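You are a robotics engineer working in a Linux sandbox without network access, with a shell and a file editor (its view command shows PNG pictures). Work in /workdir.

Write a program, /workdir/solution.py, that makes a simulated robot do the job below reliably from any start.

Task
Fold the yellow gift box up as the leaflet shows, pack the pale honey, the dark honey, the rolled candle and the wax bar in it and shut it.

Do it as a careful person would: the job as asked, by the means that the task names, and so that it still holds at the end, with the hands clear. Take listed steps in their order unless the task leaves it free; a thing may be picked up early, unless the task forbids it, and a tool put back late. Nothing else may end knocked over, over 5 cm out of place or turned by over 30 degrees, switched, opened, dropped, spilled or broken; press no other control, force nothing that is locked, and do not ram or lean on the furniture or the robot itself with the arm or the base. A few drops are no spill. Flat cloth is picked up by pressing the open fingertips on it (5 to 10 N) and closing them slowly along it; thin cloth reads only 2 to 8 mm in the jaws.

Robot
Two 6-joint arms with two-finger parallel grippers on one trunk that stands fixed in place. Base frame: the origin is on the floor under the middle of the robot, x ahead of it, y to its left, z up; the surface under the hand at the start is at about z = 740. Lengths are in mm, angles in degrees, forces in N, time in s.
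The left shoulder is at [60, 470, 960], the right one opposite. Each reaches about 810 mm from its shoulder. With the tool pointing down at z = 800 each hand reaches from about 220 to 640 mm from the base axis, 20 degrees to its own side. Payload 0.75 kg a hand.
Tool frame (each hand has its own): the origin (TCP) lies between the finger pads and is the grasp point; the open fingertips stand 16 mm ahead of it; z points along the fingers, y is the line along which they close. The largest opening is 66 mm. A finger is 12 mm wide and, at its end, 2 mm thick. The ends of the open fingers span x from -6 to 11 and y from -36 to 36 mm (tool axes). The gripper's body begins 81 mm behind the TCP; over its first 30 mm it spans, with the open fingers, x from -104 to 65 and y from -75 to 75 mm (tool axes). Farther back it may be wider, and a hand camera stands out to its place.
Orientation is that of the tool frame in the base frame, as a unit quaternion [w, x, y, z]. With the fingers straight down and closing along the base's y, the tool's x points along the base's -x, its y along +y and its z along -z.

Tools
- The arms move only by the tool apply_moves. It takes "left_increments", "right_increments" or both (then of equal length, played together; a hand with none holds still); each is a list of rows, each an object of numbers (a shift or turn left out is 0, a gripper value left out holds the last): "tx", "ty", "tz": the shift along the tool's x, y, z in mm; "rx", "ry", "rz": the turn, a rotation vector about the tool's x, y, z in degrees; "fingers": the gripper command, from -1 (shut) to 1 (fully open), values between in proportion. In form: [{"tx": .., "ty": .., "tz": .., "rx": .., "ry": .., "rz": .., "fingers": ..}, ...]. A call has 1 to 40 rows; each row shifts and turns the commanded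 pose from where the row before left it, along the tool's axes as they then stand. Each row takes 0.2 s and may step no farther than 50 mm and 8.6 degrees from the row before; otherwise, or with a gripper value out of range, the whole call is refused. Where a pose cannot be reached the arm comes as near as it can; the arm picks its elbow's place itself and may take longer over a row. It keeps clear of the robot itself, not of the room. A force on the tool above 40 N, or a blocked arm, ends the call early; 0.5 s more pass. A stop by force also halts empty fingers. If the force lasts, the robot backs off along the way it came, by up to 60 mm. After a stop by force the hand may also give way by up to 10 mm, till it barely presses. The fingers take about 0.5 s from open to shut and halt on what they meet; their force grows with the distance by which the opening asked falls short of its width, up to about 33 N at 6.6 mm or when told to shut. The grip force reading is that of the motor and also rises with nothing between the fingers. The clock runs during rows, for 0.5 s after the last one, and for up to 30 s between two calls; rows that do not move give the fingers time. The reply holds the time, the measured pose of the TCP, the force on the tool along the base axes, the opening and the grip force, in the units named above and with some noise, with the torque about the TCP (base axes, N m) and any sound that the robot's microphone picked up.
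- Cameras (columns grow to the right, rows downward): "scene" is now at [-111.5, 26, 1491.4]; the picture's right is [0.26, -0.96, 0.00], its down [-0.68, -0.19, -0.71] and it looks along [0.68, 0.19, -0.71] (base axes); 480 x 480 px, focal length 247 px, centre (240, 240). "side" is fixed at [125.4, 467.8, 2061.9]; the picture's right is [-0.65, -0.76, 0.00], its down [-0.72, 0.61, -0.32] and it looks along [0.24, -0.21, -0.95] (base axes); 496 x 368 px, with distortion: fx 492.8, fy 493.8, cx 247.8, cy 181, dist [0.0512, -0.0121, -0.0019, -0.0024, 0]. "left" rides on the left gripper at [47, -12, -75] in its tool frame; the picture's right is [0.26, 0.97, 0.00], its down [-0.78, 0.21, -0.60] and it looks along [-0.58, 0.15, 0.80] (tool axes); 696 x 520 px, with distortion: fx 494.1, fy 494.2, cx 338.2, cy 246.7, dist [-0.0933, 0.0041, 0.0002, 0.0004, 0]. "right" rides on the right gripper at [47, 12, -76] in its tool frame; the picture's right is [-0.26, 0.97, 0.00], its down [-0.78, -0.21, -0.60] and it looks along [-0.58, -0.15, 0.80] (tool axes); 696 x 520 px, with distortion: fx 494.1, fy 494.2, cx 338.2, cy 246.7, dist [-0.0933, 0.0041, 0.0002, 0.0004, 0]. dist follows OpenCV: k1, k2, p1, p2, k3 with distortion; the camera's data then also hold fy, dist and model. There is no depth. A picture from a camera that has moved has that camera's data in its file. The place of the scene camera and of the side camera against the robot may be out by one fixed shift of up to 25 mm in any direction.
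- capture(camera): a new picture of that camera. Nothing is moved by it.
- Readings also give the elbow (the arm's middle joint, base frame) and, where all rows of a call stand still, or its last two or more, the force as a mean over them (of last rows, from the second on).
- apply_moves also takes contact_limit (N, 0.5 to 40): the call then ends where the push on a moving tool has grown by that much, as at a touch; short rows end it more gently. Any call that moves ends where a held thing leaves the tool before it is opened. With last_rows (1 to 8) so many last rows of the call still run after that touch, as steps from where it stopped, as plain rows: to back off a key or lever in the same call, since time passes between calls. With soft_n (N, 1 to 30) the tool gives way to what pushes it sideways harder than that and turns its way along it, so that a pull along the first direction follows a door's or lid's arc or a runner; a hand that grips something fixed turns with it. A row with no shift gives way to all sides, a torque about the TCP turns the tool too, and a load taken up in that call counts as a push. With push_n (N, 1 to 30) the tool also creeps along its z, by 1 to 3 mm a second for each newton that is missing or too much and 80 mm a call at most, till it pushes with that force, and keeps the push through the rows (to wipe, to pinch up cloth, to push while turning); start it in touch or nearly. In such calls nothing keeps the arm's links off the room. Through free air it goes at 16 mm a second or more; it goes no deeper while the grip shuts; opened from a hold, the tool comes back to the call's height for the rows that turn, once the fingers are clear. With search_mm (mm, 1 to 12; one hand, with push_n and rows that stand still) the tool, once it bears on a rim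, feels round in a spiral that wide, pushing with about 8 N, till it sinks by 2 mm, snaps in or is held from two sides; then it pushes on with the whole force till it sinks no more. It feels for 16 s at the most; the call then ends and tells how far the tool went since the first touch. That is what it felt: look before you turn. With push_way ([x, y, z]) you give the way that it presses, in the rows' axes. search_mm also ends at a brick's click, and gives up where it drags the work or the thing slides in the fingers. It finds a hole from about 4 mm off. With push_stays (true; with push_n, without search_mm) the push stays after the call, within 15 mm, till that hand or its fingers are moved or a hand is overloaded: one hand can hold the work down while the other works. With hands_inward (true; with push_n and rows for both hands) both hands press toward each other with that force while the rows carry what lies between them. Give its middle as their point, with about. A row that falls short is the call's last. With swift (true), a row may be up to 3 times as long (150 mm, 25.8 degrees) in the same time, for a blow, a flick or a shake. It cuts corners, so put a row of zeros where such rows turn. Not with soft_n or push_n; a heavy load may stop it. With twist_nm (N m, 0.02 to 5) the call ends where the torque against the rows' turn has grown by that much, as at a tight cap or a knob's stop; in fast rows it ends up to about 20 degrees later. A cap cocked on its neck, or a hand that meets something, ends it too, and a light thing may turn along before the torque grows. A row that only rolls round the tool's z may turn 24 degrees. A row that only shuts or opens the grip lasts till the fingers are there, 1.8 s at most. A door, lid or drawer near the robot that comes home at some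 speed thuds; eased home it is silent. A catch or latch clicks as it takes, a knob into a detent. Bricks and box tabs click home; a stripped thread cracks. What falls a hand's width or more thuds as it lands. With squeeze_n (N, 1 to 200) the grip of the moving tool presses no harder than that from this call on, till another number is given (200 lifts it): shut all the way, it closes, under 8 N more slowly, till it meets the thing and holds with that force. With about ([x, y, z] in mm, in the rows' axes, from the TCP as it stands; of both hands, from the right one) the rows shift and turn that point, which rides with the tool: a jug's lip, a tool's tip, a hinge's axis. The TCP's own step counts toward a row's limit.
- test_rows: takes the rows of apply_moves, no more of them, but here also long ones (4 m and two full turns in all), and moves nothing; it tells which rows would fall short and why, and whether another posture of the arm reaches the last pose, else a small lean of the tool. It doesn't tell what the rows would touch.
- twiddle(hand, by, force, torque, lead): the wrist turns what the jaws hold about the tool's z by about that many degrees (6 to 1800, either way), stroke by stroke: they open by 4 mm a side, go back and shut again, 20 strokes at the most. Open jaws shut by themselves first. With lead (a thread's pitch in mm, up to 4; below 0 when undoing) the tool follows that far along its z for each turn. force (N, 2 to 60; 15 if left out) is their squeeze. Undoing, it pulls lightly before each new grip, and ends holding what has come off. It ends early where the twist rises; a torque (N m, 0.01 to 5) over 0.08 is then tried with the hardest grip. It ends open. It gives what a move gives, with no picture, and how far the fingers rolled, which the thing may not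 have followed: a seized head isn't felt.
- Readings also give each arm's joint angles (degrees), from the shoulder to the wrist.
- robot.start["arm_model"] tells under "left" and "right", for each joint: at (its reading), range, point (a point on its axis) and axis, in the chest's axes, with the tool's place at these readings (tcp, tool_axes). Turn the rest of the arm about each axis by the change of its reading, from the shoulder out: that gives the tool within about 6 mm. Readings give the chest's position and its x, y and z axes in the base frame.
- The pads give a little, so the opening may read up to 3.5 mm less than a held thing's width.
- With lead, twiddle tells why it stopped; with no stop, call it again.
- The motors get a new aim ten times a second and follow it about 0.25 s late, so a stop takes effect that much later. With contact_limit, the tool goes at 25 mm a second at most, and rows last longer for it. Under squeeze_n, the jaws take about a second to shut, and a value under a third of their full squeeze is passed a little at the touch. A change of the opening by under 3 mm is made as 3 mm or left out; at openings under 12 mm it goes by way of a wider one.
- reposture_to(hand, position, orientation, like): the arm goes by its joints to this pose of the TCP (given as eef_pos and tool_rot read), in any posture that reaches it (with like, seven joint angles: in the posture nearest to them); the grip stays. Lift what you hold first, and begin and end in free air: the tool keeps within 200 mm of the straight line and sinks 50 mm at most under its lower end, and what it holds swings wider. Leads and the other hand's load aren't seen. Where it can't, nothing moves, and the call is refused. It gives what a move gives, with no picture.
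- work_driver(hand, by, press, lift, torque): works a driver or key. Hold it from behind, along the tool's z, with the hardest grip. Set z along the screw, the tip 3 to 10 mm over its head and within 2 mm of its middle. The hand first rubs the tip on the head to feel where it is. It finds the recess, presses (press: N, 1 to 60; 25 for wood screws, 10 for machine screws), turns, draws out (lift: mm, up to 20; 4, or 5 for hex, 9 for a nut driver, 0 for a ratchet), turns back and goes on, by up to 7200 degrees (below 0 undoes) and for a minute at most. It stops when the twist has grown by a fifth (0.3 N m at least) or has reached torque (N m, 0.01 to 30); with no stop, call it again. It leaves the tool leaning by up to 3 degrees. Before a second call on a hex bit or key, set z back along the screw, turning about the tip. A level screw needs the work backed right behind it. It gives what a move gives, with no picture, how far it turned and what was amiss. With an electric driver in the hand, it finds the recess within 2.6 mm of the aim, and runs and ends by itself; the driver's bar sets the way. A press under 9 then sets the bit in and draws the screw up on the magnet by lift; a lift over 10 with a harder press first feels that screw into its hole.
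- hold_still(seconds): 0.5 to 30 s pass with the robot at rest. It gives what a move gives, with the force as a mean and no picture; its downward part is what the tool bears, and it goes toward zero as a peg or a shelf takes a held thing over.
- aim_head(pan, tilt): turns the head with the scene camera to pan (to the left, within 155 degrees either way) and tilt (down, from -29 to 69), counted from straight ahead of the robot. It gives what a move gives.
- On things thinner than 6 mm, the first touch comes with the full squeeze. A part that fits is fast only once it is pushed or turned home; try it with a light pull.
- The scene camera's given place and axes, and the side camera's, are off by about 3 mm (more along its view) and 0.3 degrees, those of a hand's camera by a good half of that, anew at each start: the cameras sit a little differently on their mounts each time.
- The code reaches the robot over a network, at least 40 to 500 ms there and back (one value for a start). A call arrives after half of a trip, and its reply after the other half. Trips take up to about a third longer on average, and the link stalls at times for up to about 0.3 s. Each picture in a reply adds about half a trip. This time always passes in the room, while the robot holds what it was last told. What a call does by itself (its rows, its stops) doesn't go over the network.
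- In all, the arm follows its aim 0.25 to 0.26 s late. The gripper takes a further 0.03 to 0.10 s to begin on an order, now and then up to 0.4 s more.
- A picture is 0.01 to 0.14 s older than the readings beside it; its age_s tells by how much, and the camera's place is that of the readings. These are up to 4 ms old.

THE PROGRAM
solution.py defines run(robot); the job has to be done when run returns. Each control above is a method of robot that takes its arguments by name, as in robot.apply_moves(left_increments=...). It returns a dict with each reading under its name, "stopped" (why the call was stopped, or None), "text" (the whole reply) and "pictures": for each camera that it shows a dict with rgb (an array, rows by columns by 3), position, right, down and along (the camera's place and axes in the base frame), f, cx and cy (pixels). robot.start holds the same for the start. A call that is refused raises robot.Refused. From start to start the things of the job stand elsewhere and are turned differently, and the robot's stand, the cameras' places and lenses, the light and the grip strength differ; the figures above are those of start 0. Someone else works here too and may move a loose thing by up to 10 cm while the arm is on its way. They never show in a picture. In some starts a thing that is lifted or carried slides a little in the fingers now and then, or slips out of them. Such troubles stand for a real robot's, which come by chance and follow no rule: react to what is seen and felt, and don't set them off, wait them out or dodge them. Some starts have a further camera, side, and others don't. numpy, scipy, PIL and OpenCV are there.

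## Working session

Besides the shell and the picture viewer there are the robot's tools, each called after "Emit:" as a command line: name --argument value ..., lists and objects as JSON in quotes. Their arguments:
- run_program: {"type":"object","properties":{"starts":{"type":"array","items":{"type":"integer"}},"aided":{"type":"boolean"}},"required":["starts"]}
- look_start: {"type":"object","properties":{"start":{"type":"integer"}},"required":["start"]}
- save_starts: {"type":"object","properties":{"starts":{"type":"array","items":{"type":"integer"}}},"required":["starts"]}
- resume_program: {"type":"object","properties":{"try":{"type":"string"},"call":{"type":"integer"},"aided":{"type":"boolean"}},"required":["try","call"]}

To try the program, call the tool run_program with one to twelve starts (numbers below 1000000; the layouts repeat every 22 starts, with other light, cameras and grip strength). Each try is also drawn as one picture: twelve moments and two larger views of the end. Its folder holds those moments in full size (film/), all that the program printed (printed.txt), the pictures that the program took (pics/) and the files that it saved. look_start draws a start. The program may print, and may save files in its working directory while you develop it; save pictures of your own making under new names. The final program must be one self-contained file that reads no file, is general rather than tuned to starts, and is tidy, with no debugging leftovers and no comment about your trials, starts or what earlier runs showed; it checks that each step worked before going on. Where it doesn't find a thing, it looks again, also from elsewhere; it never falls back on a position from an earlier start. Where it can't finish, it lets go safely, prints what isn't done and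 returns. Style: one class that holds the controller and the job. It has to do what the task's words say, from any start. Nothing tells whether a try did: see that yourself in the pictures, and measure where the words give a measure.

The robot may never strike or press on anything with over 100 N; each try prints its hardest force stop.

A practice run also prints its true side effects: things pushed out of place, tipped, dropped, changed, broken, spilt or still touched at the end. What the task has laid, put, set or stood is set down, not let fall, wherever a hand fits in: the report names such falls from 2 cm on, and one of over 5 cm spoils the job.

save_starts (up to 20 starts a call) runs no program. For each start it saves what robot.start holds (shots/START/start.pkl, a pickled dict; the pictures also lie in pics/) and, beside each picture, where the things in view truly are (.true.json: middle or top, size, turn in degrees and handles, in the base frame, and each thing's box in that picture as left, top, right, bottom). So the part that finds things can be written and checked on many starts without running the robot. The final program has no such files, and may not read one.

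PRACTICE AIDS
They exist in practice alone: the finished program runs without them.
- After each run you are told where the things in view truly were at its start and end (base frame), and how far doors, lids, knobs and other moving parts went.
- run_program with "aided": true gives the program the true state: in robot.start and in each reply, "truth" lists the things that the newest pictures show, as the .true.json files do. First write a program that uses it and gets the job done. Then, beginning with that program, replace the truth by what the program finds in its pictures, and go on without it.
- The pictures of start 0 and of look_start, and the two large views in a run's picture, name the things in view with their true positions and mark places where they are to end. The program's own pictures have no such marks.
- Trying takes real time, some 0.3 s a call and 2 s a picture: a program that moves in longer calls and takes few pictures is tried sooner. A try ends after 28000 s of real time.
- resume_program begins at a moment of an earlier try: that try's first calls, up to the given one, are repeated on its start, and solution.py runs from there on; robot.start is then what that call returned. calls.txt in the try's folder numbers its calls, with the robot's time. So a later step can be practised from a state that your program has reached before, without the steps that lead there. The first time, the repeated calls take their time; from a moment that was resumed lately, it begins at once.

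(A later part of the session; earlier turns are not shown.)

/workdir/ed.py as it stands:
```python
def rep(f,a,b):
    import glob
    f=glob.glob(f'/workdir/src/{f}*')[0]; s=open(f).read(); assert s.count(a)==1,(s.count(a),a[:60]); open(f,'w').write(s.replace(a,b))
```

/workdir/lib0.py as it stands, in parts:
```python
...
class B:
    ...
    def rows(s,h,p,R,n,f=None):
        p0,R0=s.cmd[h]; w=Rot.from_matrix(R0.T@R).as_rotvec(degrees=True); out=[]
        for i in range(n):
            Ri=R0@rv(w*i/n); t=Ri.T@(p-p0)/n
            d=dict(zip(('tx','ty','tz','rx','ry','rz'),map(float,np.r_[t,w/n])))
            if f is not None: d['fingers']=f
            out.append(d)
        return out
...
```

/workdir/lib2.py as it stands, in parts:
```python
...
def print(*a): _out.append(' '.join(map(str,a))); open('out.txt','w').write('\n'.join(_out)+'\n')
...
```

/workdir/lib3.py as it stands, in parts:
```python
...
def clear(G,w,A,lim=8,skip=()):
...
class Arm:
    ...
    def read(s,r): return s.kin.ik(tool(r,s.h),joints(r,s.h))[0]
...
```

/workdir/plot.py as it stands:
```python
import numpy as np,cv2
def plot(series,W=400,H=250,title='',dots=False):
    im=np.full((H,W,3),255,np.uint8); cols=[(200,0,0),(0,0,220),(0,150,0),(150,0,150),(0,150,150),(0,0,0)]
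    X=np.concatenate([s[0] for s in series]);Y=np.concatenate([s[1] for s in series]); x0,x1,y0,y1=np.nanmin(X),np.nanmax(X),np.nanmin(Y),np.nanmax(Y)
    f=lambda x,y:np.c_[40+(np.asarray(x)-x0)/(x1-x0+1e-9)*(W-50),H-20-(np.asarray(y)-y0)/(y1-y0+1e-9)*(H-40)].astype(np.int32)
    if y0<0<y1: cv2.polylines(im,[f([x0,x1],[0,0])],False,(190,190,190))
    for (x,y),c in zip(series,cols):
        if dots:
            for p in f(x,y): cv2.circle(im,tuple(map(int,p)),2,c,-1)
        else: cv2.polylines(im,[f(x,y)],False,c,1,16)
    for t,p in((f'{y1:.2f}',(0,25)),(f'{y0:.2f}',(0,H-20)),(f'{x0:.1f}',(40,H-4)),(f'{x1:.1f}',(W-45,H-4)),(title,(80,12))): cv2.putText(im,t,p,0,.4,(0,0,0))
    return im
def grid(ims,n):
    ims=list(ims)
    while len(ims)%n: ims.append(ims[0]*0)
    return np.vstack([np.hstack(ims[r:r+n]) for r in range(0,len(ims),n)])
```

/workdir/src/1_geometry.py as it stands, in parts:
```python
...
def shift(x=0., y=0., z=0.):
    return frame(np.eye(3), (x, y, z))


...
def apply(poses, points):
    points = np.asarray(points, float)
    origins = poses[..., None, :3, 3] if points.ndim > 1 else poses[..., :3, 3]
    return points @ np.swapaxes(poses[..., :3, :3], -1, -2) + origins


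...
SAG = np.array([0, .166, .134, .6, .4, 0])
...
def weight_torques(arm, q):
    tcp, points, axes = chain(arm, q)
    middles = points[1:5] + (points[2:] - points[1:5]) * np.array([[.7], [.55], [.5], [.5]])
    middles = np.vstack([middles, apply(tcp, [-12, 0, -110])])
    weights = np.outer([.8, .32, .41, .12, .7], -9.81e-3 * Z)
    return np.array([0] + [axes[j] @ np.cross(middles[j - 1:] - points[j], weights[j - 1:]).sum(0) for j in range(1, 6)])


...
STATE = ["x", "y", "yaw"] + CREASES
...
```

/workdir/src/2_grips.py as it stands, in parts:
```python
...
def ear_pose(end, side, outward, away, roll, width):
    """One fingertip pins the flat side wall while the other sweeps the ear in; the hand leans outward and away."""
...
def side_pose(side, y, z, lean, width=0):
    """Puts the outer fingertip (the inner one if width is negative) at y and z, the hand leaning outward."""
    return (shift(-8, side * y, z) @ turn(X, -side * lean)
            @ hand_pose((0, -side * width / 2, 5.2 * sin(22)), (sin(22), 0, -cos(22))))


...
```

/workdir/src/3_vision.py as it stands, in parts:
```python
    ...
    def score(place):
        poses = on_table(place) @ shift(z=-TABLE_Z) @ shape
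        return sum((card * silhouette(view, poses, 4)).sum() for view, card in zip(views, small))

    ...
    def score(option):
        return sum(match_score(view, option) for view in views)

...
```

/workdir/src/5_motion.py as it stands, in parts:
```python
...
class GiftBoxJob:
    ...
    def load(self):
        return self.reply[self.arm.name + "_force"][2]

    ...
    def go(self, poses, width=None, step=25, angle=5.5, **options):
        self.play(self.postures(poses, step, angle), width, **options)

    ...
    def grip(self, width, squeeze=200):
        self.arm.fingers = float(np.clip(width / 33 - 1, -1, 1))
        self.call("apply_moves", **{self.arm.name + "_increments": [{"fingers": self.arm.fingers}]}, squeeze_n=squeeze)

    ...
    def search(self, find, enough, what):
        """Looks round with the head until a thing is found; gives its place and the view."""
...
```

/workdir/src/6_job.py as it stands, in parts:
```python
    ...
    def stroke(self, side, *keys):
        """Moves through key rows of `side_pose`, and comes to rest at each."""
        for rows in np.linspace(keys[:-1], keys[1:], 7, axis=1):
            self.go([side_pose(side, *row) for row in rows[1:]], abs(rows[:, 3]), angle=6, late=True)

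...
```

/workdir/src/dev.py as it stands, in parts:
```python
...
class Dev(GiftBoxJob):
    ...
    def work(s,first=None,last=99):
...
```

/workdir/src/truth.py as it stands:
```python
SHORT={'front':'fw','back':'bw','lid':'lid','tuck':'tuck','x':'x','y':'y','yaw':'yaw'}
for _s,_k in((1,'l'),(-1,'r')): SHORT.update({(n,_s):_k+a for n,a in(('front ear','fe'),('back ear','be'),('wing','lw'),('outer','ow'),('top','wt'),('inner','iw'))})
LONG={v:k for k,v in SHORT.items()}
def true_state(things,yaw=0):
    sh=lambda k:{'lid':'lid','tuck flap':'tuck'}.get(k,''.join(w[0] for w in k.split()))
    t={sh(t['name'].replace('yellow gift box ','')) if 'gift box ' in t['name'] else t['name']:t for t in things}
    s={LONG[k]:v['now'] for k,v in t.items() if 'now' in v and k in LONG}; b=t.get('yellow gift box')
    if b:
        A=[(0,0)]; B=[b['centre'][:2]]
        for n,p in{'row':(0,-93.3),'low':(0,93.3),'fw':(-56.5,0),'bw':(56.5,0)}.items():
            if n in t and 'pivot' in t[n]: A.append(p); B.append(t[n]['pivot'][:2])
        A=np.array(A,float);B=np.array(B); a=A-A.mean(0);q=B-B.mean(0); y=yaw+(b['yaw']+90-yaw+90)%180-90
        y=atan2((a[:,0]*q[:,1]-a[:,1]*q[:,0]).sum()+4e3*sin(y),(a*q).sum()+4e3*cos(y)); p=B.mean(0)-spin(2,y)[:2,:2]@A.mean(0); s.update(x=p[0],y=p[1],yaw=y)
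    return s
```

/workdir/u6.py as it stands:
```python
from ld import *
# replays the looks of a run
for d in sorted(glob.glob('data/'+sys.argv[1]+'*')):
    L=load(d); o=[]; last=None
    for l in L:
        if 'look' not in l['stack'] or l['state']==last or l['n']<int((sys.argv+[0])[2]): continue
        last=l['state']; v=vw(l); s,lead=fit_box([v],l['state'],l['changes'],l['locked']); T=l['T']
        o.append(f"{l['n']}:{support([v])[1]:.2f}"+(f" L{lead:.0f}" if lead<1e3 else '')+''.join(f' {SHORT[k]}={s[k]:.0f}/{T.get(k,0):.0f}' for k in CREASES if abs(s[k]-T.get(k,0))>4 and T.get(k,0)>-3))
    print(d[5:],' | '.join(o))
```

View /workdir/v/a.png

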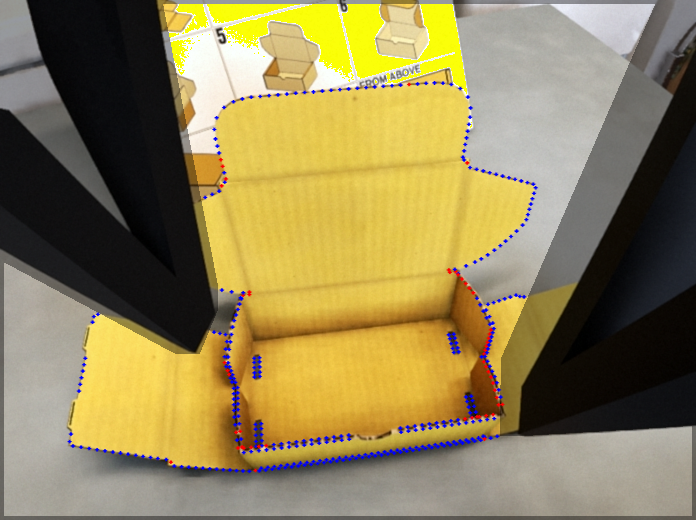

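```bash
cd /workdir && python3 - <<'EOF'
from ed import rep
rep(3,'''        scores = np.array([score({**state, crease: angle}) - min(abs(angle - aim) / 5, 2) for angle in angles])
''','''        doubts = np.minimum(abs(angles - aim) / 5, 2) if crease in changes else abs(angles - aim)
        scores = np.array([score({**state, crease: angle}) for angle in angles]) - doubts
''')
rep(6,'''        self.stroke(side, (56, 44, 0, -39), (68, 33, 0, -27), (66, 18, 0, -29), (74, 18, 2, -22), (80, 20, 6, -15),
                    (85, 21, 6, -9), (88, 21, 0, -4), (90, 20, 0, 0))
        for lean in 11, 16, 21, 25:
            self.go(side_pose(side, 90 - .3 * lean, 18, -lean), angle=2)
            if self.clicked:
                break
        self.stroke(side, (90 - .3 * lean, 18, -lean, 0), (70, 24, 0, -40), (70, 90, 0, -40))
''','''        self.seat_tabs(side)
''')
rep(6,'''    def lock_side(self, side):''','''    def seat_tabs(self, side):
        self.stroke(side, (56, 44, 0, -39), (68, 33, 0, -27), (66, 18, 0, -29), (74, 18, 2, -22), (80, 20, 6, -15),
                    (85, 21, 6, -9), (88, 21, 0, -4), (90, 20, 0, 0))
        for lean in 11, 16, 21, 25:
            self.go(side_pose(side, 90 - .3 * lean, 18, -lean), angle=2)
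            if self.clicked:
                break
        self.stroke(side, (90 - .3 * lean, 18, -lean, 0), (70, 24, 0, -40), (70, 90, 0, -40))

    def lock_side(self, side):''')
EOF
python3 u6.py 100 150 | cut -c1-420
cat > res.txt <<'EOF'
def which(robot,*opts):
    """picks the saved state whose clock is nearest"""
    def t(o): return float(re.search(rf'^#{o[1]} .*t=(\d+)',open(f'/workdir/data/{o[0]}/out.txt').read(),re.M)[1])
    return min(opts,key=lambda o:abs(t(o)-robot.start['clock'])+np.abs(pickle.loads(pickle.load(open(f'/workdir/data/{o[0]}/states.pkl','rb'))[o[1]])['left'].command[:3,3]-robot.start['left_eef_pos']).sum()/10)
EOF
cat res.txt >> src/dev.py
cat > job.txt <<'EOF'
ATTEMPTS=1
class E(Dev):
    def seat_tabs(s,side):
        s.stroke(side,(56,44,0,-39),(68,34,0,-27),(74,32,0,-21),(82,30,0,-14))
        s.go(side_pose(side,90,29,0),10); s.grip(0,10)
        for z in(26,23,20,16,12):
            s.go(side_pose(side,90,z,0),step=2,push=-12*Z)
            if s.clicked: break
        s.grip(14); s.go([side_pose(side,90,20,0)]*2,40); s.go(side_pose(side,90,90,0))
def job(robot):
    j=E(robot,*which(robot,('100_start5',257),('100_start2',238))); j.work(14,15)
EOF
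./mk < job.txt; sed -n 256,259p runs/100_start5/calls.txt | cut -c1-100
```

```text
100_start2 160:0.86 L13 | 181:0.89 L20 | 191:0.90 tuck=4/-0 | 203:0.88 L70 tuck=4/-0 | 214:0.88 L81 tuck=4/-0 | 224:0.88 tuck=5/-0 | 238:0.91 L161 tuck=4/-0 | 281:0.85 L25 tuck=4/-0 lbe=74/78 lwt=48/42 liw=65/70
100_start3 165:0.85 L8 | 187:0.88 L22 | 197:0.90 | 210:0.87 L72 | 222:0.91 L77 | 233:0.85 | 247:0.89 L176 row=40/44 | 285:0.82 L29 lbe=75/80 row=37/44
100_start4 169:0.82 L11 rfe=87/77 | 190:0.83 L20 | 200:0.90 | 213:0.89 L70 tuck=4/-0 | 226:0.90 L81 tuck=4/-0 | 236:0.85 L171 | 268:0.81 lwt=89/79 liw=89/100 row=19/44 | 272:0.77 lwt=89/79 liw=89/100 row=19/44
100_start5 153:0.89 L4 | 175:0.83 L9 | 197:0.87 L18 | 208:0.86 | 219:0.87 L67 | 232:0.90 L82 | 243:0.82 | 257:0.84 L168 row=39/43 | 292:0.92 L29 lbe=74/80 lwt=50/43 liw=62/68 row=39/43
256 536.7 s apply_moves
257 536.7 s capture
258 542.9 s apply_moves
259 543.6 s apply_moves
```

Emit:
resume_program --try "100_start5" --call 258 --aided true

```text
start 5: the program ran to its end; ended at 545 s after 1 calls; force stops 0; side effects: none; picture: runs/101_start5/film.png
truly, at the start (base frame, mm): yellow gift box middle [292.0, 275.0, 741.0], turned -77.0 degrees; pale honey middle [395.0, -36.0, 767.0], turned -20.0 degrees; yellow gift box inside top [296.0, 276.0, 743.0], turned -77.0 degrees; dark honey middle [470.0, -64.0, 767.0], turned -20.0 degrees; rolled candle middle [360.0, -130.0, 765.0], turned -20.0 degrees; wax bar middle [435.0, -158.0, 758.0], turned 70.0 degrees; yellow gift box lid middle [462.0, 314.0, 741.0], turned to -0.0 degrees (shut 90.0, open 0.0); yellow gift box back wall middle [378.0, 295.0, 741.0], turned to -0.0 degrees (shut 90.0, open 0.0); yellow gift box left lid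 wing middle [439.0, 417.0, 741.0], turned to 0.0 degrees (shut 90.0, open 0.0); yellow gift box left back ear middle [351.0, 407.0, 741.0], turned to 0.0 degrees (shut 90.0, open 0.0); yellow gift box tuck flap middle [543.0, 333.0, 741.0], turned to -0.0 degrees (shut 90.0, open 0.0); yellow gift box right lid wing middle [487.0, 212.0, 741.0], turned to 0.0 degrees (shut 90.0, open 0.0); yellow gift box right back ear middle [403.0, 183.0, 741.0], turned to 0.0 degrees (shut 90.0, open 0.0); yellow gift box left outer wall middle [264.0, 397.0, 741.0], turned to -0.0 degrees (shut 90.0, open 0.0); yellow gift box left wall top middle [256.0, 431.0, 741.0], turned to 0.0 degrees (shut 90.0, open 0.0); yellow gift box right outer wall middle [321.0, 153.0, 741.0], turned to -0.0 degrees (shut 90.0, open 0.0)
truly, at the end (base frame, mm): yellow gift box middle [456.0, 332.0, 741.0], turned -103.0 degrees; pale honey middle [395.0, -36.0, 767.0], turned -20.0 degrees; yellow gift box inside top [460.0, 331.0, 743.0], turned -103.0 degrees; dark honey middle [470.0, -64.0, 767.0], turned -20.0 degrees; rolled candle middle [360.0, -130.0, 765.0], turned -20.0 degrees; wax bar middle [435.0, -158.0, 758.0], turned 70.0 degrees; yellow gift box left inner wall middle [496.0, 504.0, 799.0], turned to 0.8 degrees (shut 90.0, open 0.0); yellow gift box left wall top middle [490.0, 477.0, 779.0], turned to 1.1 degrees (shut 90.0, open 0.0); yellow gift box left outer wall middle [483.0, 448.0, 759.0], turned to 34.2 degrees (shut 90.0, open 0.0); yellow gift box left back ear middle [513.0, 418.0, 774.0], turned to 74.4 degrees (shut 90.0, open 0.0); yellow gift box left lid wing middle [550.0, 418.0, 859.0], turned to 0.4 degrees (shut 90.0, open 0.0); yellow gift box left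 front ear middle [443.0, 429.0, 774.0], turned to 86.0 degrees (shut 90.0, open 0.0); yellow gift box back wall middle [515.0, 318.0, 773.0], turned to 82.8 degrees (shut 90.0, open 0.0); yellow gift box lid middle [526.0, 316.0, 858.0], turned to -0.4 degrees (shut 90.0, open 0.0); yellow gift box front wall middle [398.0, 346.0, 773.0], turned to 84.4 degrees (shut 90.0, open 0.0); yellow gift box tuck flap middle [537.0, 313.0, 940.0], turned to -0.0 degrees (shut 90.0, open 0.0)
truly, parts that move: yellow gift box lid turns from 90 (shut) to 0 (open) degrees: -0 at the start, -0.4 to 0.4 on the way, -0.4 at the end; yellow gift box back wall turns from 90 (shut) to 0 (open) degrees: -0 at the start, -0 to 145.3 on the way, 82.8 at the end; yellow gift box left lid wing turns from 90 (shut) to 0 (open) degrees: 0 at the start, 0 to 0.4 on the way, 0.4 at the end; yellow gift box left back ear turns from 90 (shut) to 0 (open) degrees: 0 at the start, -20.2 to 131 on the way, 74.4 at the end; yellow gift box tuck flap turns from 90 (shut) to 0 (open) degrees: -0 at the start, -0 to -0 on the way, -0 at the end; yellow gift box right lid wing turns from 90 (shut) to 0 (open) degrees: 0 at the start, 0 to 0.3 on the way, 0.3 at the end; yellow gift box right back ear turns from 90 (shut) to 0 (open) degrees: 0 at the start, -6.9 to 131.3 on the way, 73.5 at the end; yellow gift box left outer wall turns from 90 (shut) to 0 (open) degrees: -0 at the start, -0 to 86.7 on the way, 34.2 at the end
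```

```bash
cd /workdir; cat runs/101_start5/out.txt | cut -c1-250; head -3 runs/100_start5/calls.txt; tail -3 runs/101_start5/calls.txt
```

```text
#238 step14 lock_side[1] t=542
239 STOP a pose was out of reach [ 52 182  46] e [0. 0. 0.] F [-15 -13  22] w 31.9 box[ -3 -65   1]-8/0 
FAIL lock_side (1,) a pose was out of reach
HALT a pose was out of reach
1 0.8 s apply_moves
2 2.3 s reposture_to
3 3.1 s apply_moves
257 536.3 s capture
258 542.4 s apply_moves
259 544.6 s apply_moves
```

```bash
cd /workdir && sed -i "s/\*which(robot,('100_start5',257),('100_start2',238))/'100_start5',257/" job.txt && ./mk < job.txt && tail -3 job.txt
```

```text
        s.grip(14); s.go([side_pose(side,90,20,0)]*2,40); s.go(side_pose(side,90,90,0))
def job(robot):
    j=E(robot,'100_start5',257); j.work(14,15)
```

Emit:
resume_program --try "100_start5" --call 257 --aided true

```text
start 5: the program ran to its end; ended at 598 s after 30 calls; force stops 0; side effects: gift left side is still touched; gift left inner is still touched; picture: runs/102_start5/film.png
truly, at the start (base frame, mm): yellow gift box middle [292.0, 275.0, 741.0], turned -77.0 degrees; pale honey middle [395.0, -36.0, 767.0], turned -20.0 degrees; yellow gift box inside top [296.0, 276.0, 743.0], turned -77.0 degrees; dark honey middle [470.0, -64.0, 767.0], turned -20.0 degrees; rolled candle middle [360.0, -130.0, 765.0], turned -20.0 degrees; wax bar middle [435.0, -158.0, 758.0], turned 70.0 degrees; yellow gift box lid middle [462.0, 314.0, 741.0], turned to -0.0 degrees (shut 90.0, open 0.0); yellow gift box back wall middle [378.0, 295.0, 741.0], turned to -0.0 degrees (shut 90.0, open 0.0); yellow gift box left lid wing middle [439.0, 417.0, 741.0], turned to 0.0 degrees (shut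 90.0, open 0.0); yellow gift box left back ear middle [351.0, 407.0, 741.0], turned to 0.0 degrees (shut 90.0, open 0.0); yellow gift box tuck flap middle [543.0, 333.0, 741.0], turned to -0.0 degrees (shut 90.0, open 0.0); yellow gift box right lid wing middle [487.0, 212.0, 741.0], turned to 0.0 degrees (shut 90.0, open 0.0); yellow gift box right back ear middle [403.0, 183.0, 741.0], turned to 0.0 degrees (shut 90.0, open 0.0); yellow gift box left outer wall middle [264.0, 397.0, 741.0], turned to -0.0 degrees (shut 90.0, open 0.0); yellow gift box left wall top middle [256.0, 431.0, 741.0], turned to 0.0 degrees (shut 90.0, open 0.0); yellow gift box right outer wall middle [321.0, 153.0, 741.0], turned to -0.0 degrees (shut 90.0, open 0.0)
truly, at the end (base frame, mm): yellow gift box middle [453.0, 312.0, 742.0], turned -105.0 degrees; pale honey middle [395.0, -36.0, 767.0], turned -20.0 degrees; yellow gift box inside top [457.0, 311.0, 743.0], turned -105.0 degrees; dark honey middle [470.0, -64.0, 767.0], turned -20.0 degrees; rolled candle middle [360.0, -130.0, 765.0], turned -20.0 degrees; wax bar middle [435.0, -158.0, 758.0], turned 70.0 degrees; yellow gift box left inner wall middle [476.0, 394.0, 777.0], turned to 113.7 degrees (shut 90.0, open 0.0); yellow gift box left outer wall middle [478.0, 402.0, 773.0], turned to 89.9 degrees (shut 90.0, open 0.0); yellow gift box left wall top middle [477.0, 399.0, 806.0], turned to 60.6 degrees (shut 90.0, open 0.0); yellow gift box left front ear middle [444.0, 408.0, 774.0], turned to 89.5 degrees (shut 90.0, open 0.0); yellow gift box left back ear middle [512.0, 390.0, 775.0], turned to 89.5 degrees (shut 90.0, open 0.0); yellow gift box front wall middle [396.0, 328.0, 773.0], turned to 84.1 degrees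 (shut 90.0, open 0.0); yellow gift box left lid wing middle [553.0, 394.0, 858.0], turned to 0.4 degrees (shut 90.0, open 0.0); yellow gift box back wall middle [512.0, 296.0, 773.0], turned to 81.5 degrees (shut 90.0, open 0.0); yellow gift box lid middle [525.0, 293.0, 858.0], turned to -0.4 degrees (shut 90.0, open 0.0); yellow gift box right front ear middle [395.0, 233.0, 774.0], turned to 85.1 degrees (shut 90.0, open 0.0)
truly, parts that move: yellow gift box lid turns from 90 (shut) to 0 (open) degrees: -0 at the start, -0.4 to 0.4 on the way, -0.4 at the end; yellow gift box back wall turns from 90 (shut) to 0 (open) degrees: -0 at the start, -0 to 145.3 on the way, 81.5 at the end; yellow gift box left lid wing turns from 90 (shut) to 0 (open) degrees: 0 at the start, 0 to 0.4 on the way, 0.4 at the end; yellow gift box left back ear turns from 90 (shut) to 0 (open) degrees: 0 at the start, -20.2 to 131 on the way, 89.5 at the end; yellow gift box tuck flap turns from 90 (shut) to 0 (open) degrees: -0 at the start, -0 to -0 on the way, -0 at the end; yellow gift box right lid wing turns from 90 (shut) to 0 (open) degrees: 0 at the start, 0 to 0.3 on the way, 0.3 at the end; yellow gift box right back ear turns from 90 (shut) to 0 (open) degrees: 0 at the start, -6.9 to 131.3 on the way, 73.5 at the end; yellow gift box left outer wall turns from 90 (shut) to 0 (open) degrees: -0 at the start, -0 to 90.7 on the way, 89.9 at the end
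```

```bash
cd /workdir; ./keep 102; ./lg 102 5 268 300
```

```text
268 stroke [-8 47 70] e [0.4 -0.6 0.4] F [-6 2 4] w 0.0 box[1 1 1]-1/0 
269 stroke [-8 75 85] e [0.6 -0.8 0.1] F [8 -2 -2] w 64.1 box[1 1 1]-1/0 lwt=75 bw=78
270 stroke [-8 80 62] e [0.5 -0.2 0.1] F [-7 -4 4] w 64.4 box[1 1 1]-1/0 
271 stroke [-8 66 63] e [0.7 1.1 1.8] F [6 3 -2] w 45.1 box[1 -3 1]-1/0 lbe=92
272 stroke [-8 60 54] e [2.1 1.6 1.9] F [1 3 6] w 42.8 box[2 -7 1]-1/0 lwt=69 liw=40 low=91 lfe=94 lbe=98
273 stroke [-8 55 46] e [1.8 1.4 1. ] F [-2 1 6] w 37.5 box[2 -13 1]-0/0 lwt=67 liw=62 lbe=96
274 stroke [-8 82 36] e [1.3 1.2 1. ] F [1 0 8] w 25.8 box[2 6 1]-0/0 liw=90 lwt=62 lfe=90 lbe=92
275 stroke [-8 84 34] e [0. 0. 0.] F [0 1 2] w 21.0 box[1 4 1]-0/0 liw=101 lwt=60 low=89 lbe=89 bw=80
276 stroke [-8 84 34] e [1.8 -0.2 1.3] F [-6 -1 0] w 21.0 box[2 5 2]-1/0 
277 stroke [-5 90 35] e [0. 0. 0.] F [0 0 0] w 14.8 box[4 8 2]-0/0 liw=109
278 stroke [-8 89 32] e [1.7 1.5 2.7] F [2 1 2] w 14.3 box[3 8 2]0/0 
279 seat_tabs [-7 91 34] e [0. 0. 0.] F [-2 0 2] w 8.1 box[1 5 2]-0/0 liw=118
280 seat_tabs [-8 90 31] e [3. 0.7 4.2] F [3 0 3] w 9.5 box[5 6 1]0/0 
281 grip [-8 90 31] e [2.6 -0.5 3.9] F [0 1 4] w 8.1 box[4 4 2]-0/0 
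282 seat_tabs [-8 90 28] e [3. -0.5 6.8] F [-1 -1 8] w 8.1 box[5 4 2]-0/0 
283 seat_tabs [-8 90 25] e [4.1 -0.2 9.6] F [-2 -1 14] w 8.1 box[5 4 2]-0/0 bw=81
284 seat_tabs [-8 90 22] e [5.3 -0.2 12.7] F [-5 0 19] w 8.1 box[7 5 2]-0/0 
285 seat_tabs [-8 90 18] e [7.5 0.2 16. ] F [-7 -1 21] w 8.1 box[8 4 1]-0/0 
286 seat_tabs [-8 90 14] e [8.9 0.3 17.6] F [-10 0 24] w 8.4 box[8 4 2]-0/0 
287 STOP a pose was out of reach [1 90 32] e [0. 0. 0.] F [1 0 0] w 12.6 box[9 5 2]-0/0 liw=114
FAIL lock_side (1,) a pose was out of reach
HALT a pose was out of reach
```

```bash
cd /workdir && grep -h -o ".\{60\}out of reach.\{80\}" -r runs/*/out.txt | head -2; cat > job.txt <<'EOF'
ATTEMPTS=1
class E(Dev):
    def rep(s,tag=''): super().rep(tag+' g%.0f'%s.reply['left_grasp_force'])
    def seat_tabs(s,side):
        P=lambda *a:side_pose(side,*a)
        s.stroke(side,(56,44,0,-39),(68,33,0,-27),(66,18,0,-29),(74,18,2,-22),(80,20,6,-15),(85,21,6,-9))
        for k in range(4):
            s.go(P(91,21,8),11); s.grip(0,(200,12,200,12)[k])
            for l in(0,8,15):
                s.go(P(90-.3*l,19,-l),angle=2)
                if s.clicked: break
            if s.clicked: break
            s.grip(s.width+3); s.go(P(90,21,0),13)
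        s.grip(s.width+4); s.go([P(90,20,0)]*2,40); s.go(P(90,90,0))
def job(robot):
    j=E(robot,'100_start5',257); j.work(14,15)
EOF
./mk < job.txt
```

```text
(no output)
```

Emit:
resume_program --try "100_start5" --call 257 --aided true

```text
start 5: the program ran to its end; ended at 662 s after 56 calls; force stops 0; side effects: none; picture: runs/103_start5/film.png
truly, at the start (base frame, mm): yellow gift box middle [292.0, 275.0, 741.0], turned -77.0 degrees; pale honey middle [395.0, -36.0, 767.0], turned -20.0 degrees; yellow gift box inside top [296.0, 276.0, 743.0], turned -77.0 degrees; dark honey middle [470.0, -64.0, 767.0], turned -20.0 degrees; rolled candle middle [360.0, -130.0, 765.0], turned -20.0 degrees; wax bar middle [435.0, -158.0, 758.0], turned 70.0 degrees; yellow gift box lid middle [462.0, 314.0, 741.0], turned to -0.0 degrees (shut 90.0, open 0.0); yellow gift box back wall middle [378.0, 295.0, 741.0], turned to -0.0 degrees (shut 90.0, open 0.0); yellow gift box left lid wing middle [439.0, 417.0, 741.0], turned to 0.0 degrees (shut 90.0, open 0.0); yellow gift box left back ear middle [351.0, 407.0, 741.0], turned to 0.0 degrees (shut 90.0, open 0.0); yellow gift box tuck flap middle [543.0, 333.0, 741.0], turned to -0.0 degrees (shut 90.0, open 0.0); yellow gift box right lid wing middle [487.0, 212.0, 741.0], turned to 0.0 degrees (shut 90.0, open 0.0); yellow gift box right back ear middle [403.0, 183.0, 741.0], turned to 0.0 degrees (shut 90.0, open 0.0); yellow gift box left outer wall middle [264.0, 397.0, 741.0], turned to -0.0 degrees (shut 90.0, open 0.0); yellow gift box left wall top middle [256.0, 431.0, 741.0], turned to 0.0 degrees (shut 90.0, open 0.0); yellow gift box right outer wall middle [321.0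, 153.0, 741.0], turned to -0.0 degrees (shut 90.0, open 0.0)
truly, at the end (base frame, mm): yellow gift box middle [447.0, 324.0, 760.0], turned -107.0 degrees; pale honey middle [395.0, -36.0, 767.0], turned -20.0 degrees; yellow gift box inside top [451.0, 323.0, 761.0], turned -107.0 degrees; dark honey middle [470.0, -64.0, 767.0], turned -20.0 degrees; rolled candle middle [360.0, -130.0, 765.0], turned -20.0 degrees; wax bar middle [435.0, -158.0, 758.0], turned 70.0 degrees; yellow gift box left wall top middle [476.0, 414.0, 844.0], turned to 42.7 degrees (shut 90.0, open 0.0); yellow gift box left inner wall middle [466.0, 384.0, 836.0], turned to 72.2 degrees (shut 90.0, open 0.0); yellow gift box left outer wall middle [476.0, 414.0, 810.0], turned to 74.1 degrees (shut 90.0, open 0.0); yellow gift box left front ear middle [439.0, 414.0, 810.0], turned to 87.0 degrees (shut 90.0, open 0.0); yellow gift box left back ear middle [507.0, 393.0, 811.0], turned to 86.0 degrees (shut 90.0, open 0.0); yellow gift box left lid wing middle [542.0, 378.0, 895.0], turned to 0.4 degrees (shut 90.0, open 0.0); yellow gift box front wall middle [388.0, 336.0, 790.0], turned to 84.0 degrees (shut 90.0, open 0.0); yellow gift box back wall middle [504.0, 300.0, 791.0], turned to 81.7 degrees (shut 90.0, open 0.0); yellow gift box lid middle [511.0, 280.0, 874.0], turned to -0.5 degrees (shut 90.0, open 0.0); yellow gift box tuck flap middle [518.0, 261.0, 954.0], turned to -0.0 degrees (shut 90.0, open 0.0)
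truly, parts that move: yellow gift box lid turns from 90 (shut) to 0 (open) degrees: -0 at the start, -0.8 to -0 on the way, -0.5 at the end; yellow gift box back wall turns from 90 (shut) to 0 (open) degrees: -0 at the start, -0 to 82.8 on the way, 81.7 at the end; yellow gift box left lid wing turns from 90 (shut) to 0 (open) degrees: 0 at the start, 0 to 0.4 on the way, 0.4 at the end; yellow gift box left back ear turns from 90 (shut) to 0 (open) degrees: 0 at the start, 0 to 98.1 on the way, 86 at the end; yellow gift box tuck flap turns from 90 (shut) to 0 (open) degrees: -0 at the start, -0 to -0 on the way, -0 at the end; yellow gift box right lid wing turns from 90 (shut) to 0 (open) degrees: 0 at the start, 0 to 0.3 on the way, 0.3 at the end; yellow gift box right back ear turns from 90 (shut) to 0 (open) degrees: 0 at the start, 0 to 0 on the way, 0 at the end; yellow gift box left outer wall turns from 90 (shut) to 0 (open) degrees: -0 at the start, -0 to 90.7 on the way, 74.1 at the end
```

```bash
cd /workdir; ./keep 103; ./lg 103 5 274 400
```

```text
274 stroke g4 [-8 82 35] e [-0.2 -0.1 -0.1] F [-1 -1 7] w 26.3 box[0 4 1]0/0 liw=95 lwt=59 low=89 lfe=89 lbe=89
275 stroke g3 [-8 80 20] e [2.5 -0.1 1.9] F [2 1 6] w 27.4 box[1 3 1]-0/0 liw=102 lwt=57 bw=79
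276 stroke g2 [-8 85 20] e [1.5 -1.5 -0.1] F [-7 -3 4] w 22.4 box[0 4 1]-0/0 liw=107
277 stroke g6 [-8 88 21] e [0.4 0.1 -1.3] F [-5 -2 3] w 15.7 box[-1 6 2]-0/0 liw=113
278 stroke g5 [-8 90 22] e [-0.2 0.4 -1.1] F [3 1 -6] w 9.8 box[0 5 5]1/1 low=90 liw=120 lwt=59 bw=81
279 seat_tabs g4 [-8 91 23] e [1.5 -0.4 0.6] F [1 -1 -2] w 10.6 box[3 7 7]2/2 
280 grip g33 [-8 91 23] e [1.4 -0. 0.6] F [-1 -1 0] w 8.1 box[-1 5 16]-0/8 
281 seat_tabs g32 [-8 90 21] e [0.8 -1.4 2.2] F [5 1 0] w 8.1 box[-1 4 4]0/3 
282 seat_tabs g33 [-8 87 21] e [-0.4 -0.7 0.9] F [0 1 6] w 9.0 box[0 1 3]1/1 liw=115 lwt=65
283 seat_tabs g34 [-8 85 21] e [5.3 0.5 4.2] F [-5 4 12] w 13.7 box[4 -1 4]0/2 liw=113 lwt=67
284 grip g29 [-8 85 21] e [4.2 -0.7 1.4] F [-2 2 9] w 15.1 box[4 -4 2]-0/1 liw=116 lwt=63
285 seat_tabs g1 [-10 88 21] e [0. 0. 0.] F [1 0 1] w 12.0 box[-1 2 2]0/0 
286 seat_tabs g1 [-8 90 23] e [4. -0.3 6.4] F [-1 -1 -6] w 12.3 box[1 7 6]-1/3 liw=113
287 seat_tabs g3 [-8 91 23] e [3.6 -0.1 5.1] F [-7 -2 3] w 10.4 box[5 6 11]2/5 liw=118
288 grip g15 [-8 91 23] e [4.1 0.6 5.5] F [-6 -1 3] w 8.4 box[1 5 17]-0/8 
289 seat_tabs g16 [-8 90 21] e [3.2 -1.7 5.5] F [5 1 -4] w 8.4 box[1 3 5]0/3 
290 seat_tabs g17 [-8 87 21] e [2.1 -1. 4.9] F [0 1 3] w 9.2 box[2 1 3]-0/1 
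291 seat_tabs g15 [-8 85 21] e [6.9 -0.3 8.7] F [-5 1 7] w 13.7 box[4 -2 5]-1/2 liw=116
292 grip g26 [-8 85 21] e [5. -0.7 6.1] F [-5 1 7] w 14.3 box[3 -4 2]-1/0 liw=118 lwt=62
293 seat_tabs g2 [-4 87 29] e [0. 0. 0.] F [0 0 0] w 13.4 box[1 2 3]-1/1 liw=115
294 seat_tabs g1 [-8 90 23] e [3.5 -0.1 6.2] F [0 -2 -5] w 13.4 box[0 7 3]-2/1 liw=114
295 seat_tabs g6 [-8 91 23] e [4.4 0.3 4.9] F [-6 -2 3] w 9.8 box[7 6 6]2/3 liw=117 lwt=63
296 grip g29 [-8 91 23] e [4.8 0.9 4.8] F [-5 -1 4] w 8.1 box[5 5 13]0/7 
297 seat_tabs g30 [-8 90 21] e [3.8 -1.6 6.6] F [7 0 -4] w 8.1 box[4 3 2]0/0 
298 seat_tabs g33 [-8 87 21] e [2.8 0.7 6.5] F [-2 2 5] w 9.0 box[4 2 2]1/0 liw=112 lwt=68
299 seat_tabs g33 [-8 85 21] e [7.4 1.8 11.4] F [-6 4 12] w 12.9 box[6 0 5]-1/2 liw=110 lwt=70
300 grip g6 [-8 85 21] e [5.6 0.4 7.4] F [-3 1 4] w 15.1 box[5 -3 1]-0/0 liw=115 lwt=65
301 seat_tabs g2 [-4 87 28] e [0. 0. 0.] F [1 0 0] w 14.0 box[3 2 2]-1/0 liw=113 lwt=63
302 seat_tabs g1 [-8 90 23] e [4.7 -0.3 7.3] F [2 -1 -6] w 11.8 box[3 6 3]-1/1 
303 seat_tabs g5 [-8 91 23] e [3.4 -0.3 5.4] F [-6 -2 4] w 9.8 box[6 5 7]1/3 liw=117
304 grip g17 [-8 91 23] e [3.4 -0.1 5.4] F [-6 -2 3] w 8.4 box[4 4 13]0/7 
305 seat_tabs g16 [-8 90 21] e [4.3 -1.6 7.2] F [9 2 -5] w 8.4 box[5 3 2]0/0 
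306 seat_tabs g20 [-8 87 21] e [3.6 -0.3 6.6] F [-2 2 5] w 9.5 box[4 1 2]0/0 liw=115 lwt=65
307 seat_tabs g14 [-8 85 21] e [6.4 0.8 8.5] F [-5 2 7] w 14.0 box[6 -2 3]-0/1 
308 grip g3 [-8 85 21] e [6.7 -1.5 6.8] F [-4 1 4] w 15.4 box[6 -4 1]-1/0 liw=117 lwt=62
309 seat_tabs g1 [-5 89 29] e [0. 0. 0.] F [1 1 1] w 13.2 box[1 5 2]-1/0 liw=113
310 seat_tabs g1 [-8 90 23] e [3.6 0.2 6. ] F [-5 -2 0] w 13.2 box[2 6 2]-2/0 
311 grip g1 [-8 90 23] e [3.5 0.7 5.9] F [-4 0 0] w 17.4 box[2 9 1]-2/0 liw=108 lwt=61
312 seat_tabs g0 [-8 90 22] e [4. -1. 6.1] F [-2 0 4] w 40.3 box[1 10 1]-2/0 liw=96 low=88 lwt=56
313 seat_tabs g0 [-8 90 92] e [1.3 -1.3 6.3] F [-1 1 -5] w 40.3 box[0 15 20]-3/11 lwt=43 liw=72 low=74 lfe=87 lbe=86
FAIL lock_side (1,) the tabs of the side wall didn't click
HALT the tabs of the side wall didn't click
```

```bash
cd /workdir && python3 - <<'EOF'
from ed import rep
rep(5,'''            reason = self.reply''','''            arm.bias = SAG * weight_torques(arm, arm.q)
            reason = self.reply''')
rep(6,'''        self.stroke(side, (48, 74, -43, 24), (48, 69, -20, 26), (48, 68, 15, 26), (48, 68, 15, 0), (48, 68, -28, 0),
                    (48, 68, -28, -64), (48, 67, 12, -64), (44, 65, 10, -45), (38, 54, 4, -43), (36, 44, 0, -39))
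        self.state.update(zip(STATE, apply(self.box, -20 * side * Y)[:2]))
''','''        self.curl(side)
''')
rep(6,'''    def seat_tabs(self, side):''','''    def curl(self, side):
        self.stroke(side, (48, 74, -43, 24), (48, 69, -20, 26), (48, 68, 15, 26), (48, 68, 15, 0), (48, 68, -28, 0),
                    (48, 68, -28, -40), (48, 68, 0, -40))
        self.stroke(side, (88, 68, 0, 40), (88, 65, 5, 40), (78, 63, 0, 36), (78, 63, -12, 34), push=-20 * Z)
        self.stroke(side, (45, 56, -12, -34), (45, 58, -28, -34), (45, 58, -28, -62), (45, 58, 4, -62), (40, 55, 4, -44), (36, 43, 0, -39))
        self.state.update(zip(STATE, apply(self.box, -20 * side * Y)[:2]))

    def seat_tabs(self, side):''')
rep(6,"def stroke(self, side, *keys):","def stroke(self, side, *keys, **options):")
rep(6,"abs(rows[:, 3]), angle=6, late=True)","abs(rows[:, 3]), angle=6, late=True, **options)")
EOF
cat > job.txt <<'EOF'
ATTEMPTS=1
def job(robot):
    j=Dev(robot,'100_start5',257); j.work(14,15)
EOF
./mk < job.txt
```

```text
(no output)
```

Emit:
resume_program --try "100_start5" --call 257 --aided true

```text
start 5: the program ran to its end; ended at 622 s after 34 calls; force stops 0; side effects: none; picture: runs/104_start5/film.png
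truly, at the start (base frame, mm): yellow gift box middle [292.0, 275.0, 741.0], turned -77.0 degrees; pale honey middle [395.0, -36.0, 767.0], turned -20.0 degrees; yellow gift box inside top [296.0, 276.0, 743.0], turned -77.0 degrees; dark honey middle [470.0, -64.0, 767.0], turned -20.0 degrees; rolled candle middle [360.0, -130.0, 765.0], turned -20.0 degrees; wax bar middle [435.0, -158.0, 758.0], turned 70.0 degrees; yellow gift box lid middle [462.0, 314.0, 741.0], turned to -0.0 degrees (shut 90.0, open 0.0); yellow gift box back wall middle [378.0, 295.0, 741.0], turned to -0.0 degrees (shut 90.0, open 0.0); yellow gift box left lid wing middle [439.0, 417.0, 741.0], turned to 0.0 degrees (shut 90.0, open 0.0); yellow gift box left back ear middle [351.0, 407.0, 741.0], turned to 0.0 degrees (shut 90.0, open 0.0); yellow gift box tuck flap middle [543.0, 333.0, 741.0], turned to -0.0 degrees (shut 90.0, open 0.0); yellow gift box right lid wing middle [487.0, 212.0, 741.0], turned to 0.0 degrees (shut 90.0, open 0.0); yellow gift box right back ear middle [403.0, 183.0, 741.0], turned to 0.0 degrees (shut 90.0, open 0.0); yellow gift box left outer wall middle [264.0, 397.0, 741.0], turned to -0.0 degrees (shut 90.0, open 0.0); yellow gift box left wall top middle [256.0, 431.0, 741.0], turned to 0.0 degrees (shut 90.0, open 0.0); yellow gift box right outer wall middle [321.0, 153.0, 741.0], turned to -0.0 degrees (shut 90.0, open 0.0)
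truly, at the end (base frame, mm): yellow gift box middle [447.0, 317.0, 753.0], turned -106.0 degrees; pale honey middle [395.0, -36.0, 767.0], turned -20.0 degrees; yellow gift box inside top [451.0, 316.0, 755.0], turned -106.0 degrees; dark honey middle [470.0, -64.0, 767.0], turned -20.0 degrees; rolled candle middle [360.0, -130.0, 765.0], turned -20.0 degrees; wax bar middle [435.0, -158.0, 758.0], turned 70.0 degrees; yellow gift box left wall top middle [475.0, 417.0, 830.0], turned to 43.5 degrees (shut 90.0, open 0.0); yellow gift box left inner wall middle [467.0, 386.0, 827.0], turned to 70.4 degrees (shut 90.0, open 0.0); yellow gift box left outer wall middle [474.0, 412.0, 796.0], turned to 70.2 degrees (shut 90.0, open 0.0); yellow gift box left front ear middle [437.0, 409.0, 798.0], turned to 86.9 degrees (shut 90.0, open 0.0); yellow gift box left back ear middle [505.0, 391.0, 798.0], turned to 85.2 degrees (shut 90.0, open 0.0); yellow gift box left lid wing middle [542.0, 383.0, 883.0], turned to 0.4 degrees (shut 90.0, open 0.0); yellow gift box front wall middle [388.0, 329.0, 784.0], turned to 83.9 degrees (shut 90.0, open 0.0); yellow gift box back wall middle [505.0, 296.0, 785.0], turned to 81.8 degrees (shut 90.0, open 0.0); yellow gift box lid middle [514.0, 282.0, 869.0], turned to -0.4 degrees (shut 90.0, open 0.0); yellow gift box tuck flap middle [523.0, 269.0, 950.0], turned to -0.0 degrees (shut 90.0, open 0.0)
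truly, parts that move: yellow gift box lid turns from 90 (shut) to 0 (open) degrees: -0 at the start, -0.4 to -0 on the way, -0.4 at the end; yellow gift box back wall turns from 90 (shut) to 0 (open) degrees: -0 at the start, -0 to 82.8 on the way, 81.8 at the end; yellow gift box left lid wing turns from 90 (shut) to 0 (open) degrees: 0 at the start, 0 to 0.4 on the way, 0.4 at the end; yellow gift box left back ear turns from 90 (shut) to 0 (open) degrees: 0 at the start, 0 to 104.7 on the way, 85.2 at the end; yellow gift box tuck flap turns from 90 (shut) to 0 (open) degrees: -0 at the start, -0 to -0 on the way, -0 at the end; yellow gift box right lid wing turns from 90 (shut) to 0 (open) degrees: 0 at the start, 0 to 0.3 on the way, 0.3 at the end; yellow gift box right back ear turns from 90 (shut) to 0 (open) degrees: 0 at the start, 0 to 0 on the way, 0 at the end; yellow gift box left outer wall turns from 90 (shut) to 0 (open) degrees: -0 at the start, -0 to 92 on the way, 70.2 at the end
```

```bash
cd /workdir; ./keep 104; ./lg 104 5 263 400
```

```text
263 lock_side [-8 51 94] e [0.7 0.1 1. ] F [-5 3 4] w 1.7 box[1 2 2]-1/0 liw=15 lwt=50 lfe=88 low=84 lbe=88 bw=76
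264 lock_side [-8 38 67] e [1. 1.2 2.1] F [6 -2 -3] w 24.1 box[1 1 1]-1/0 liw=11 lwt=77 low=82
265 stroke [-8 35 66] e [1.8 -0.4 3.7] F [7 -2 -2] w 27.2 box[2 1 1]-1/0 liw=17 lwt=75
266 stroke [-8 36 73] e [1.4 0.1 1.6] F [-8 -2 4] w 26.9 box[1 1 1]-1/0 liw=25 lwt=73
267 stroke [-8 49 70] e [1.8 -0.9 1.6] F [-7 -3 4] w 0.0 box[1 5 1]-1/0 liw=22 low=85
268 stroke [-8 47 70] e [1.4 -0.2 1.3] F [-5 2 5] w 0.0 box[1 6 1]-1/0 
269 stroke [-8 65 79] e [0.5 -0.4 1.2] F [4 -2 -3] w 39.5 box[0 6 1]-1/0 
270 stroke [-8 68 70] e [2.6 0.5 0.7] F [-7 -3 4] w 39.5 box[1 6 1]-2/0 lwt=74
271 stroke [-8 68 69] e [1.6 0.2 3.3] F [-1 -1 15] w 39.5 box[1 6 1]-1/0 liw=19
272 stroke [-8 60 65] e [2. 2.9 4.2] F [0 1 24] w 36.7 box[1 6 1]-1/0 low=91 lfe=93 lbe=102 bw=78
273 stroke [-8 61 61] e [1.8 1.1 3.9] F [-1 2 16] w 34.4 box[1 6 1]-1/0 liw=30 lwt=70 lfe=108 lbe=105
274 stroke [-8 59 68] e [1.6 -0.1 1.5] F [-7 3 5] w 33.6 box[1 6 1]-1/0 liw=32 lfe=98 lbe=102
275 stroke [-8 71 74] e [1.2 0.4 1.8] F [8 -2 -3] w 61.3 box[0 6 1]-2/0 lwt=73 low=86 lfe=89 lbe=90
276 stroke [-8 76 58] e [0.8 1. 1.6] F [-6 -1 4] w 61.6 box[1 7 1]-2/0 
277 stroke [-8 62 55] e [1.4 2.1 0.9] F [2 2 5] w 44.8 box[2 -3 1]-1/0 liw=37 low=90 lbe=97
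278 stroke [-8 55 45] e [2.8 0.6 1.5] F [2 3 7] w 39.2 box[4 -14 1]-0/0 lwt=70 liw=58 lfe=90 lbe=96
279 stroke [-8 82 35] e [1.7 0.7 -0.6] F [1 1 6] w 26.9 box[4 5 1]0/0 liw=87 lwt=67 lbe=90 bw=80
280 stroke [-8 80 20] e [1.4 -0.5 0.4] F [-2 0 3] w 28.0 box[3 4 1]-0/0 liw=94
281 stroke [-8 85 20] e [1.7 0.8 -0.9] F [-3 -1 2] w 20.7 box[4 6 2]-0/0 liw=102 lwt=65
282 stroke [-8 88 21] e [-0.3 0.1 -0.9] F [-6 -1 3] w 14.8 box[3 5 2]0/1 liw=109
283 stroke [-8 90 22] e [-2.7 0.3 -2.1] F [1 0 0] w 10.1 box[3 6 2]2/0 liw=117 lwt=63
284 stroke [-8 90 23] e [0.2 0.1 -0.4] F [7 0 -5] w 8.1 box[3 5 3]-0/1 bw=82
285 stroke [-8 90 22] e [-0.5 -1.2 -1.5] F [-1 0 3] w 8.1 box[3 3 2]0/1 
286 seat_tabs [-8 86 20] e [1.2 1. 2.4] F [-3 3 11] w 10.9 box[5 1 3]0/1 liw=111 lwt=69
287 seat_tabs [-8 85 20] e [4.7 1.9 4.5] F [-7 5 13] w 14.6 box[6 -1 4]-1/2 liw=110 lwt=70
288 seat_tabs [-8 83 20] e [5.2 0.9 5.5] F [-9 5 15] w 18.5 box[8 -5 5]0/2 
289 seat_tabs [-8 82 20] e [5.5 0.1 5.9] F [-5 5 14] w 21.8 box[8 -8 5]1/2 liw=108 lwt=73
290 stroke [-8 90 26] e [1.7 0.3 0.1] F [-6 -2 1] w 40.6 box[2 18 1]-2/0 liw=90 low=88 lwt=57
291 stroke [-8 90 92] e [-0.4 1. -1.7] F [-1 0 -6] w 39.8 box[2 9 14]-1/8 lwt=44 liw=71 low=71 lfe=87 lbe=85
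FAIL lock_side (1,) the tabs of the side wall didn't click
HALT the tabs of the side wall didn't click
```

```bash
cd /workdir && grep -n "def parts" -A12 lib*.py | cut -c1-260 | head -30
```

```text
lib3.py:85:def parts(w): return dict(BODY,fp=FING+[0,w/2,0],fm=(FING+[0,w/2,0])*[1,-1,1])
lib3.py-86-def pdist(P,poly):
lib3.py-87-    a=np.array(poly,float); d=np.roll(a,-1,0)-a; r=P[:,None,:2]-a; t=np.clip((r*d).sum(2)/(d*d).sum(1),0,1)
lib3.py-88-    e=np.linalg.norm(r-t[...,None]*d,axis=2).min(1); c=d[:,0]*r[...,1]-d[:,1]*r[...,0]; e[(c>=0).all(1)|(c<=0).all(1)]=0
lib3.py-89-    return np.hypot(e,P[:,2]-1.4)-1.4
lib3.py-90-def clear(G,w,A,lim=8,skip=()):
lib3.py-91-    out={}
lib3.py-92-    for k,P in parts(w).items():
lib3.py-93-        P=ap(G,P)
lib3.py-94-        if P[:,2].min()<lim: out[k+'/table']=int(P[:,2].min())
lib3.py-95-        for n in PAN:
lib3.py-96-            if n in skip and k[0]=='f': continue
lib3.py-97-            d=pdist(ap(inv(panel(n,A)),P),PAN[n][3]).min()
```

```bash
cd /workdir && cat > u8.py <<'EOF'
from ld import *
import lib3
def cl(G,w,lim=10,**A): return lib3.clear(G,w,A,lim)
if __name__=='__main__':
  for s,k in((1,'l'),(-1,'r')):
    A=dict(fw=75,bw=70,lfe=85,rfe=85,lbe=75,rbe=75)
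    for dy,w,e in((0,66,131),(0,25,75),(-9,10,75),(-18,8,75),(-18,30,115),(-18,66,150)):
        G=shift(1.5*(dy<0),dy*s)@ear_pose(1,s,8,27,60,w); print(k,dy,w,apply(G,[[0,s*w/2,0],[0,-s*w/2,0]]).round().tolist(),cl(G,w,**{**A,k+'be':e}))
EOF
python3 u8.py
```

```text
l 0 66 [[43.0, 75.0, 28.0], [12.0, 128.0, 5.0]] {'fp/lbe': 0, 'fm/table': 2, 'fm/low': 0}
l 0 25 [[24.0, 108.0, 14.0], [12.0, 128.0, 5.0]] {'fp/lfe': 1, 'fp/lbe': -1, 'fp/low': 10, 'fm/table': 2, 'fm/low': 0}
l -9 10 [[19.0, 111.0, 9.0], [14.0, 120.0, 5.0]] {'fp/table': 7, 'fp/lfe': 0, 'fp/lbe': 1, 'fp/low': 4, 'fm/table': 2, 'fm/low': 0}
l -18 8 [[18.0, 104.0, 8.0], [14.0, 110.0, 5.0]] {'mount/fw': 9, 'fp/table': 6, 'fp/base': 7, 'fp/lfe': 0, 'fp/lbe': -1, 'fp/low': 4, 'fm/table': 2, 'fm/lfe': 7, 'fm/low': 0}
l -18 30 [[28.0, 86.0, 16.0], [14.0, 110.0, 5.0]] {'mount/fw': 9, 'fp/lbe': 6, 'fm/table': 2, 'fm/lfe': 7, 'fm/low': 0}
l -18 66 [[45.0, 57.0, 28.0], [14.0, 110.0, 5.0]] {'fp/lbe': -1, 'fm/table': 2, 'fm/lfe': 7, 'fm/low': 0}
r 0 66 [[43.0, -75.0, 28.0], [12.0, -128.0, 5.0]] {'fp/table': 2, 'fp/row': 0, 'fm/rbe': 0}
r 0 25 [[24.0, -108.0, 14.0], [12.0, -128.0, 5.0]] {'fp/table': 2, 'fp/row': 0, 'fm/rfe': 1, 'fm/rbe': -1, 'fm/row': 10}
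r -9 10 [[19.0, -111.0, 9.0], [14.0, -120.0, 5.0]] {'fp/table': 2, 'fp/row': 0, 'fm/table': 7, 'fm/rfe': 0, 'fm/rbe': 1, 'fm/row': 4}
r -18 8 [[18.0, -104.0, 8.0], [14.0, -110.0, 5.0]] {'mount/fw': 9, 'fp/table': 2, 'fp/rfe': 7, 'fp/row': 0, 'fm/table': 6, 'fm/base': 7, 'fm/rfe': 0, 'fm/rbe': -1, 'fm/row': 4}
r -18 30 [[28.0, -86.0, 16.0], [14.0, -110.0, 5.0]] {'mount/fw': 9, 'fp/table': 2, 'fp/rfe': 7, 'fp/row': 0, 'fm/rbe': 6}
r -18 66 [[45.0, -57.0, 28.0], [14.0, -110.0, 5.0]] {'fp/table': 2, 'fp/rfe': 7, 'fp/row': 0, 'fm/rbe': -1}
```

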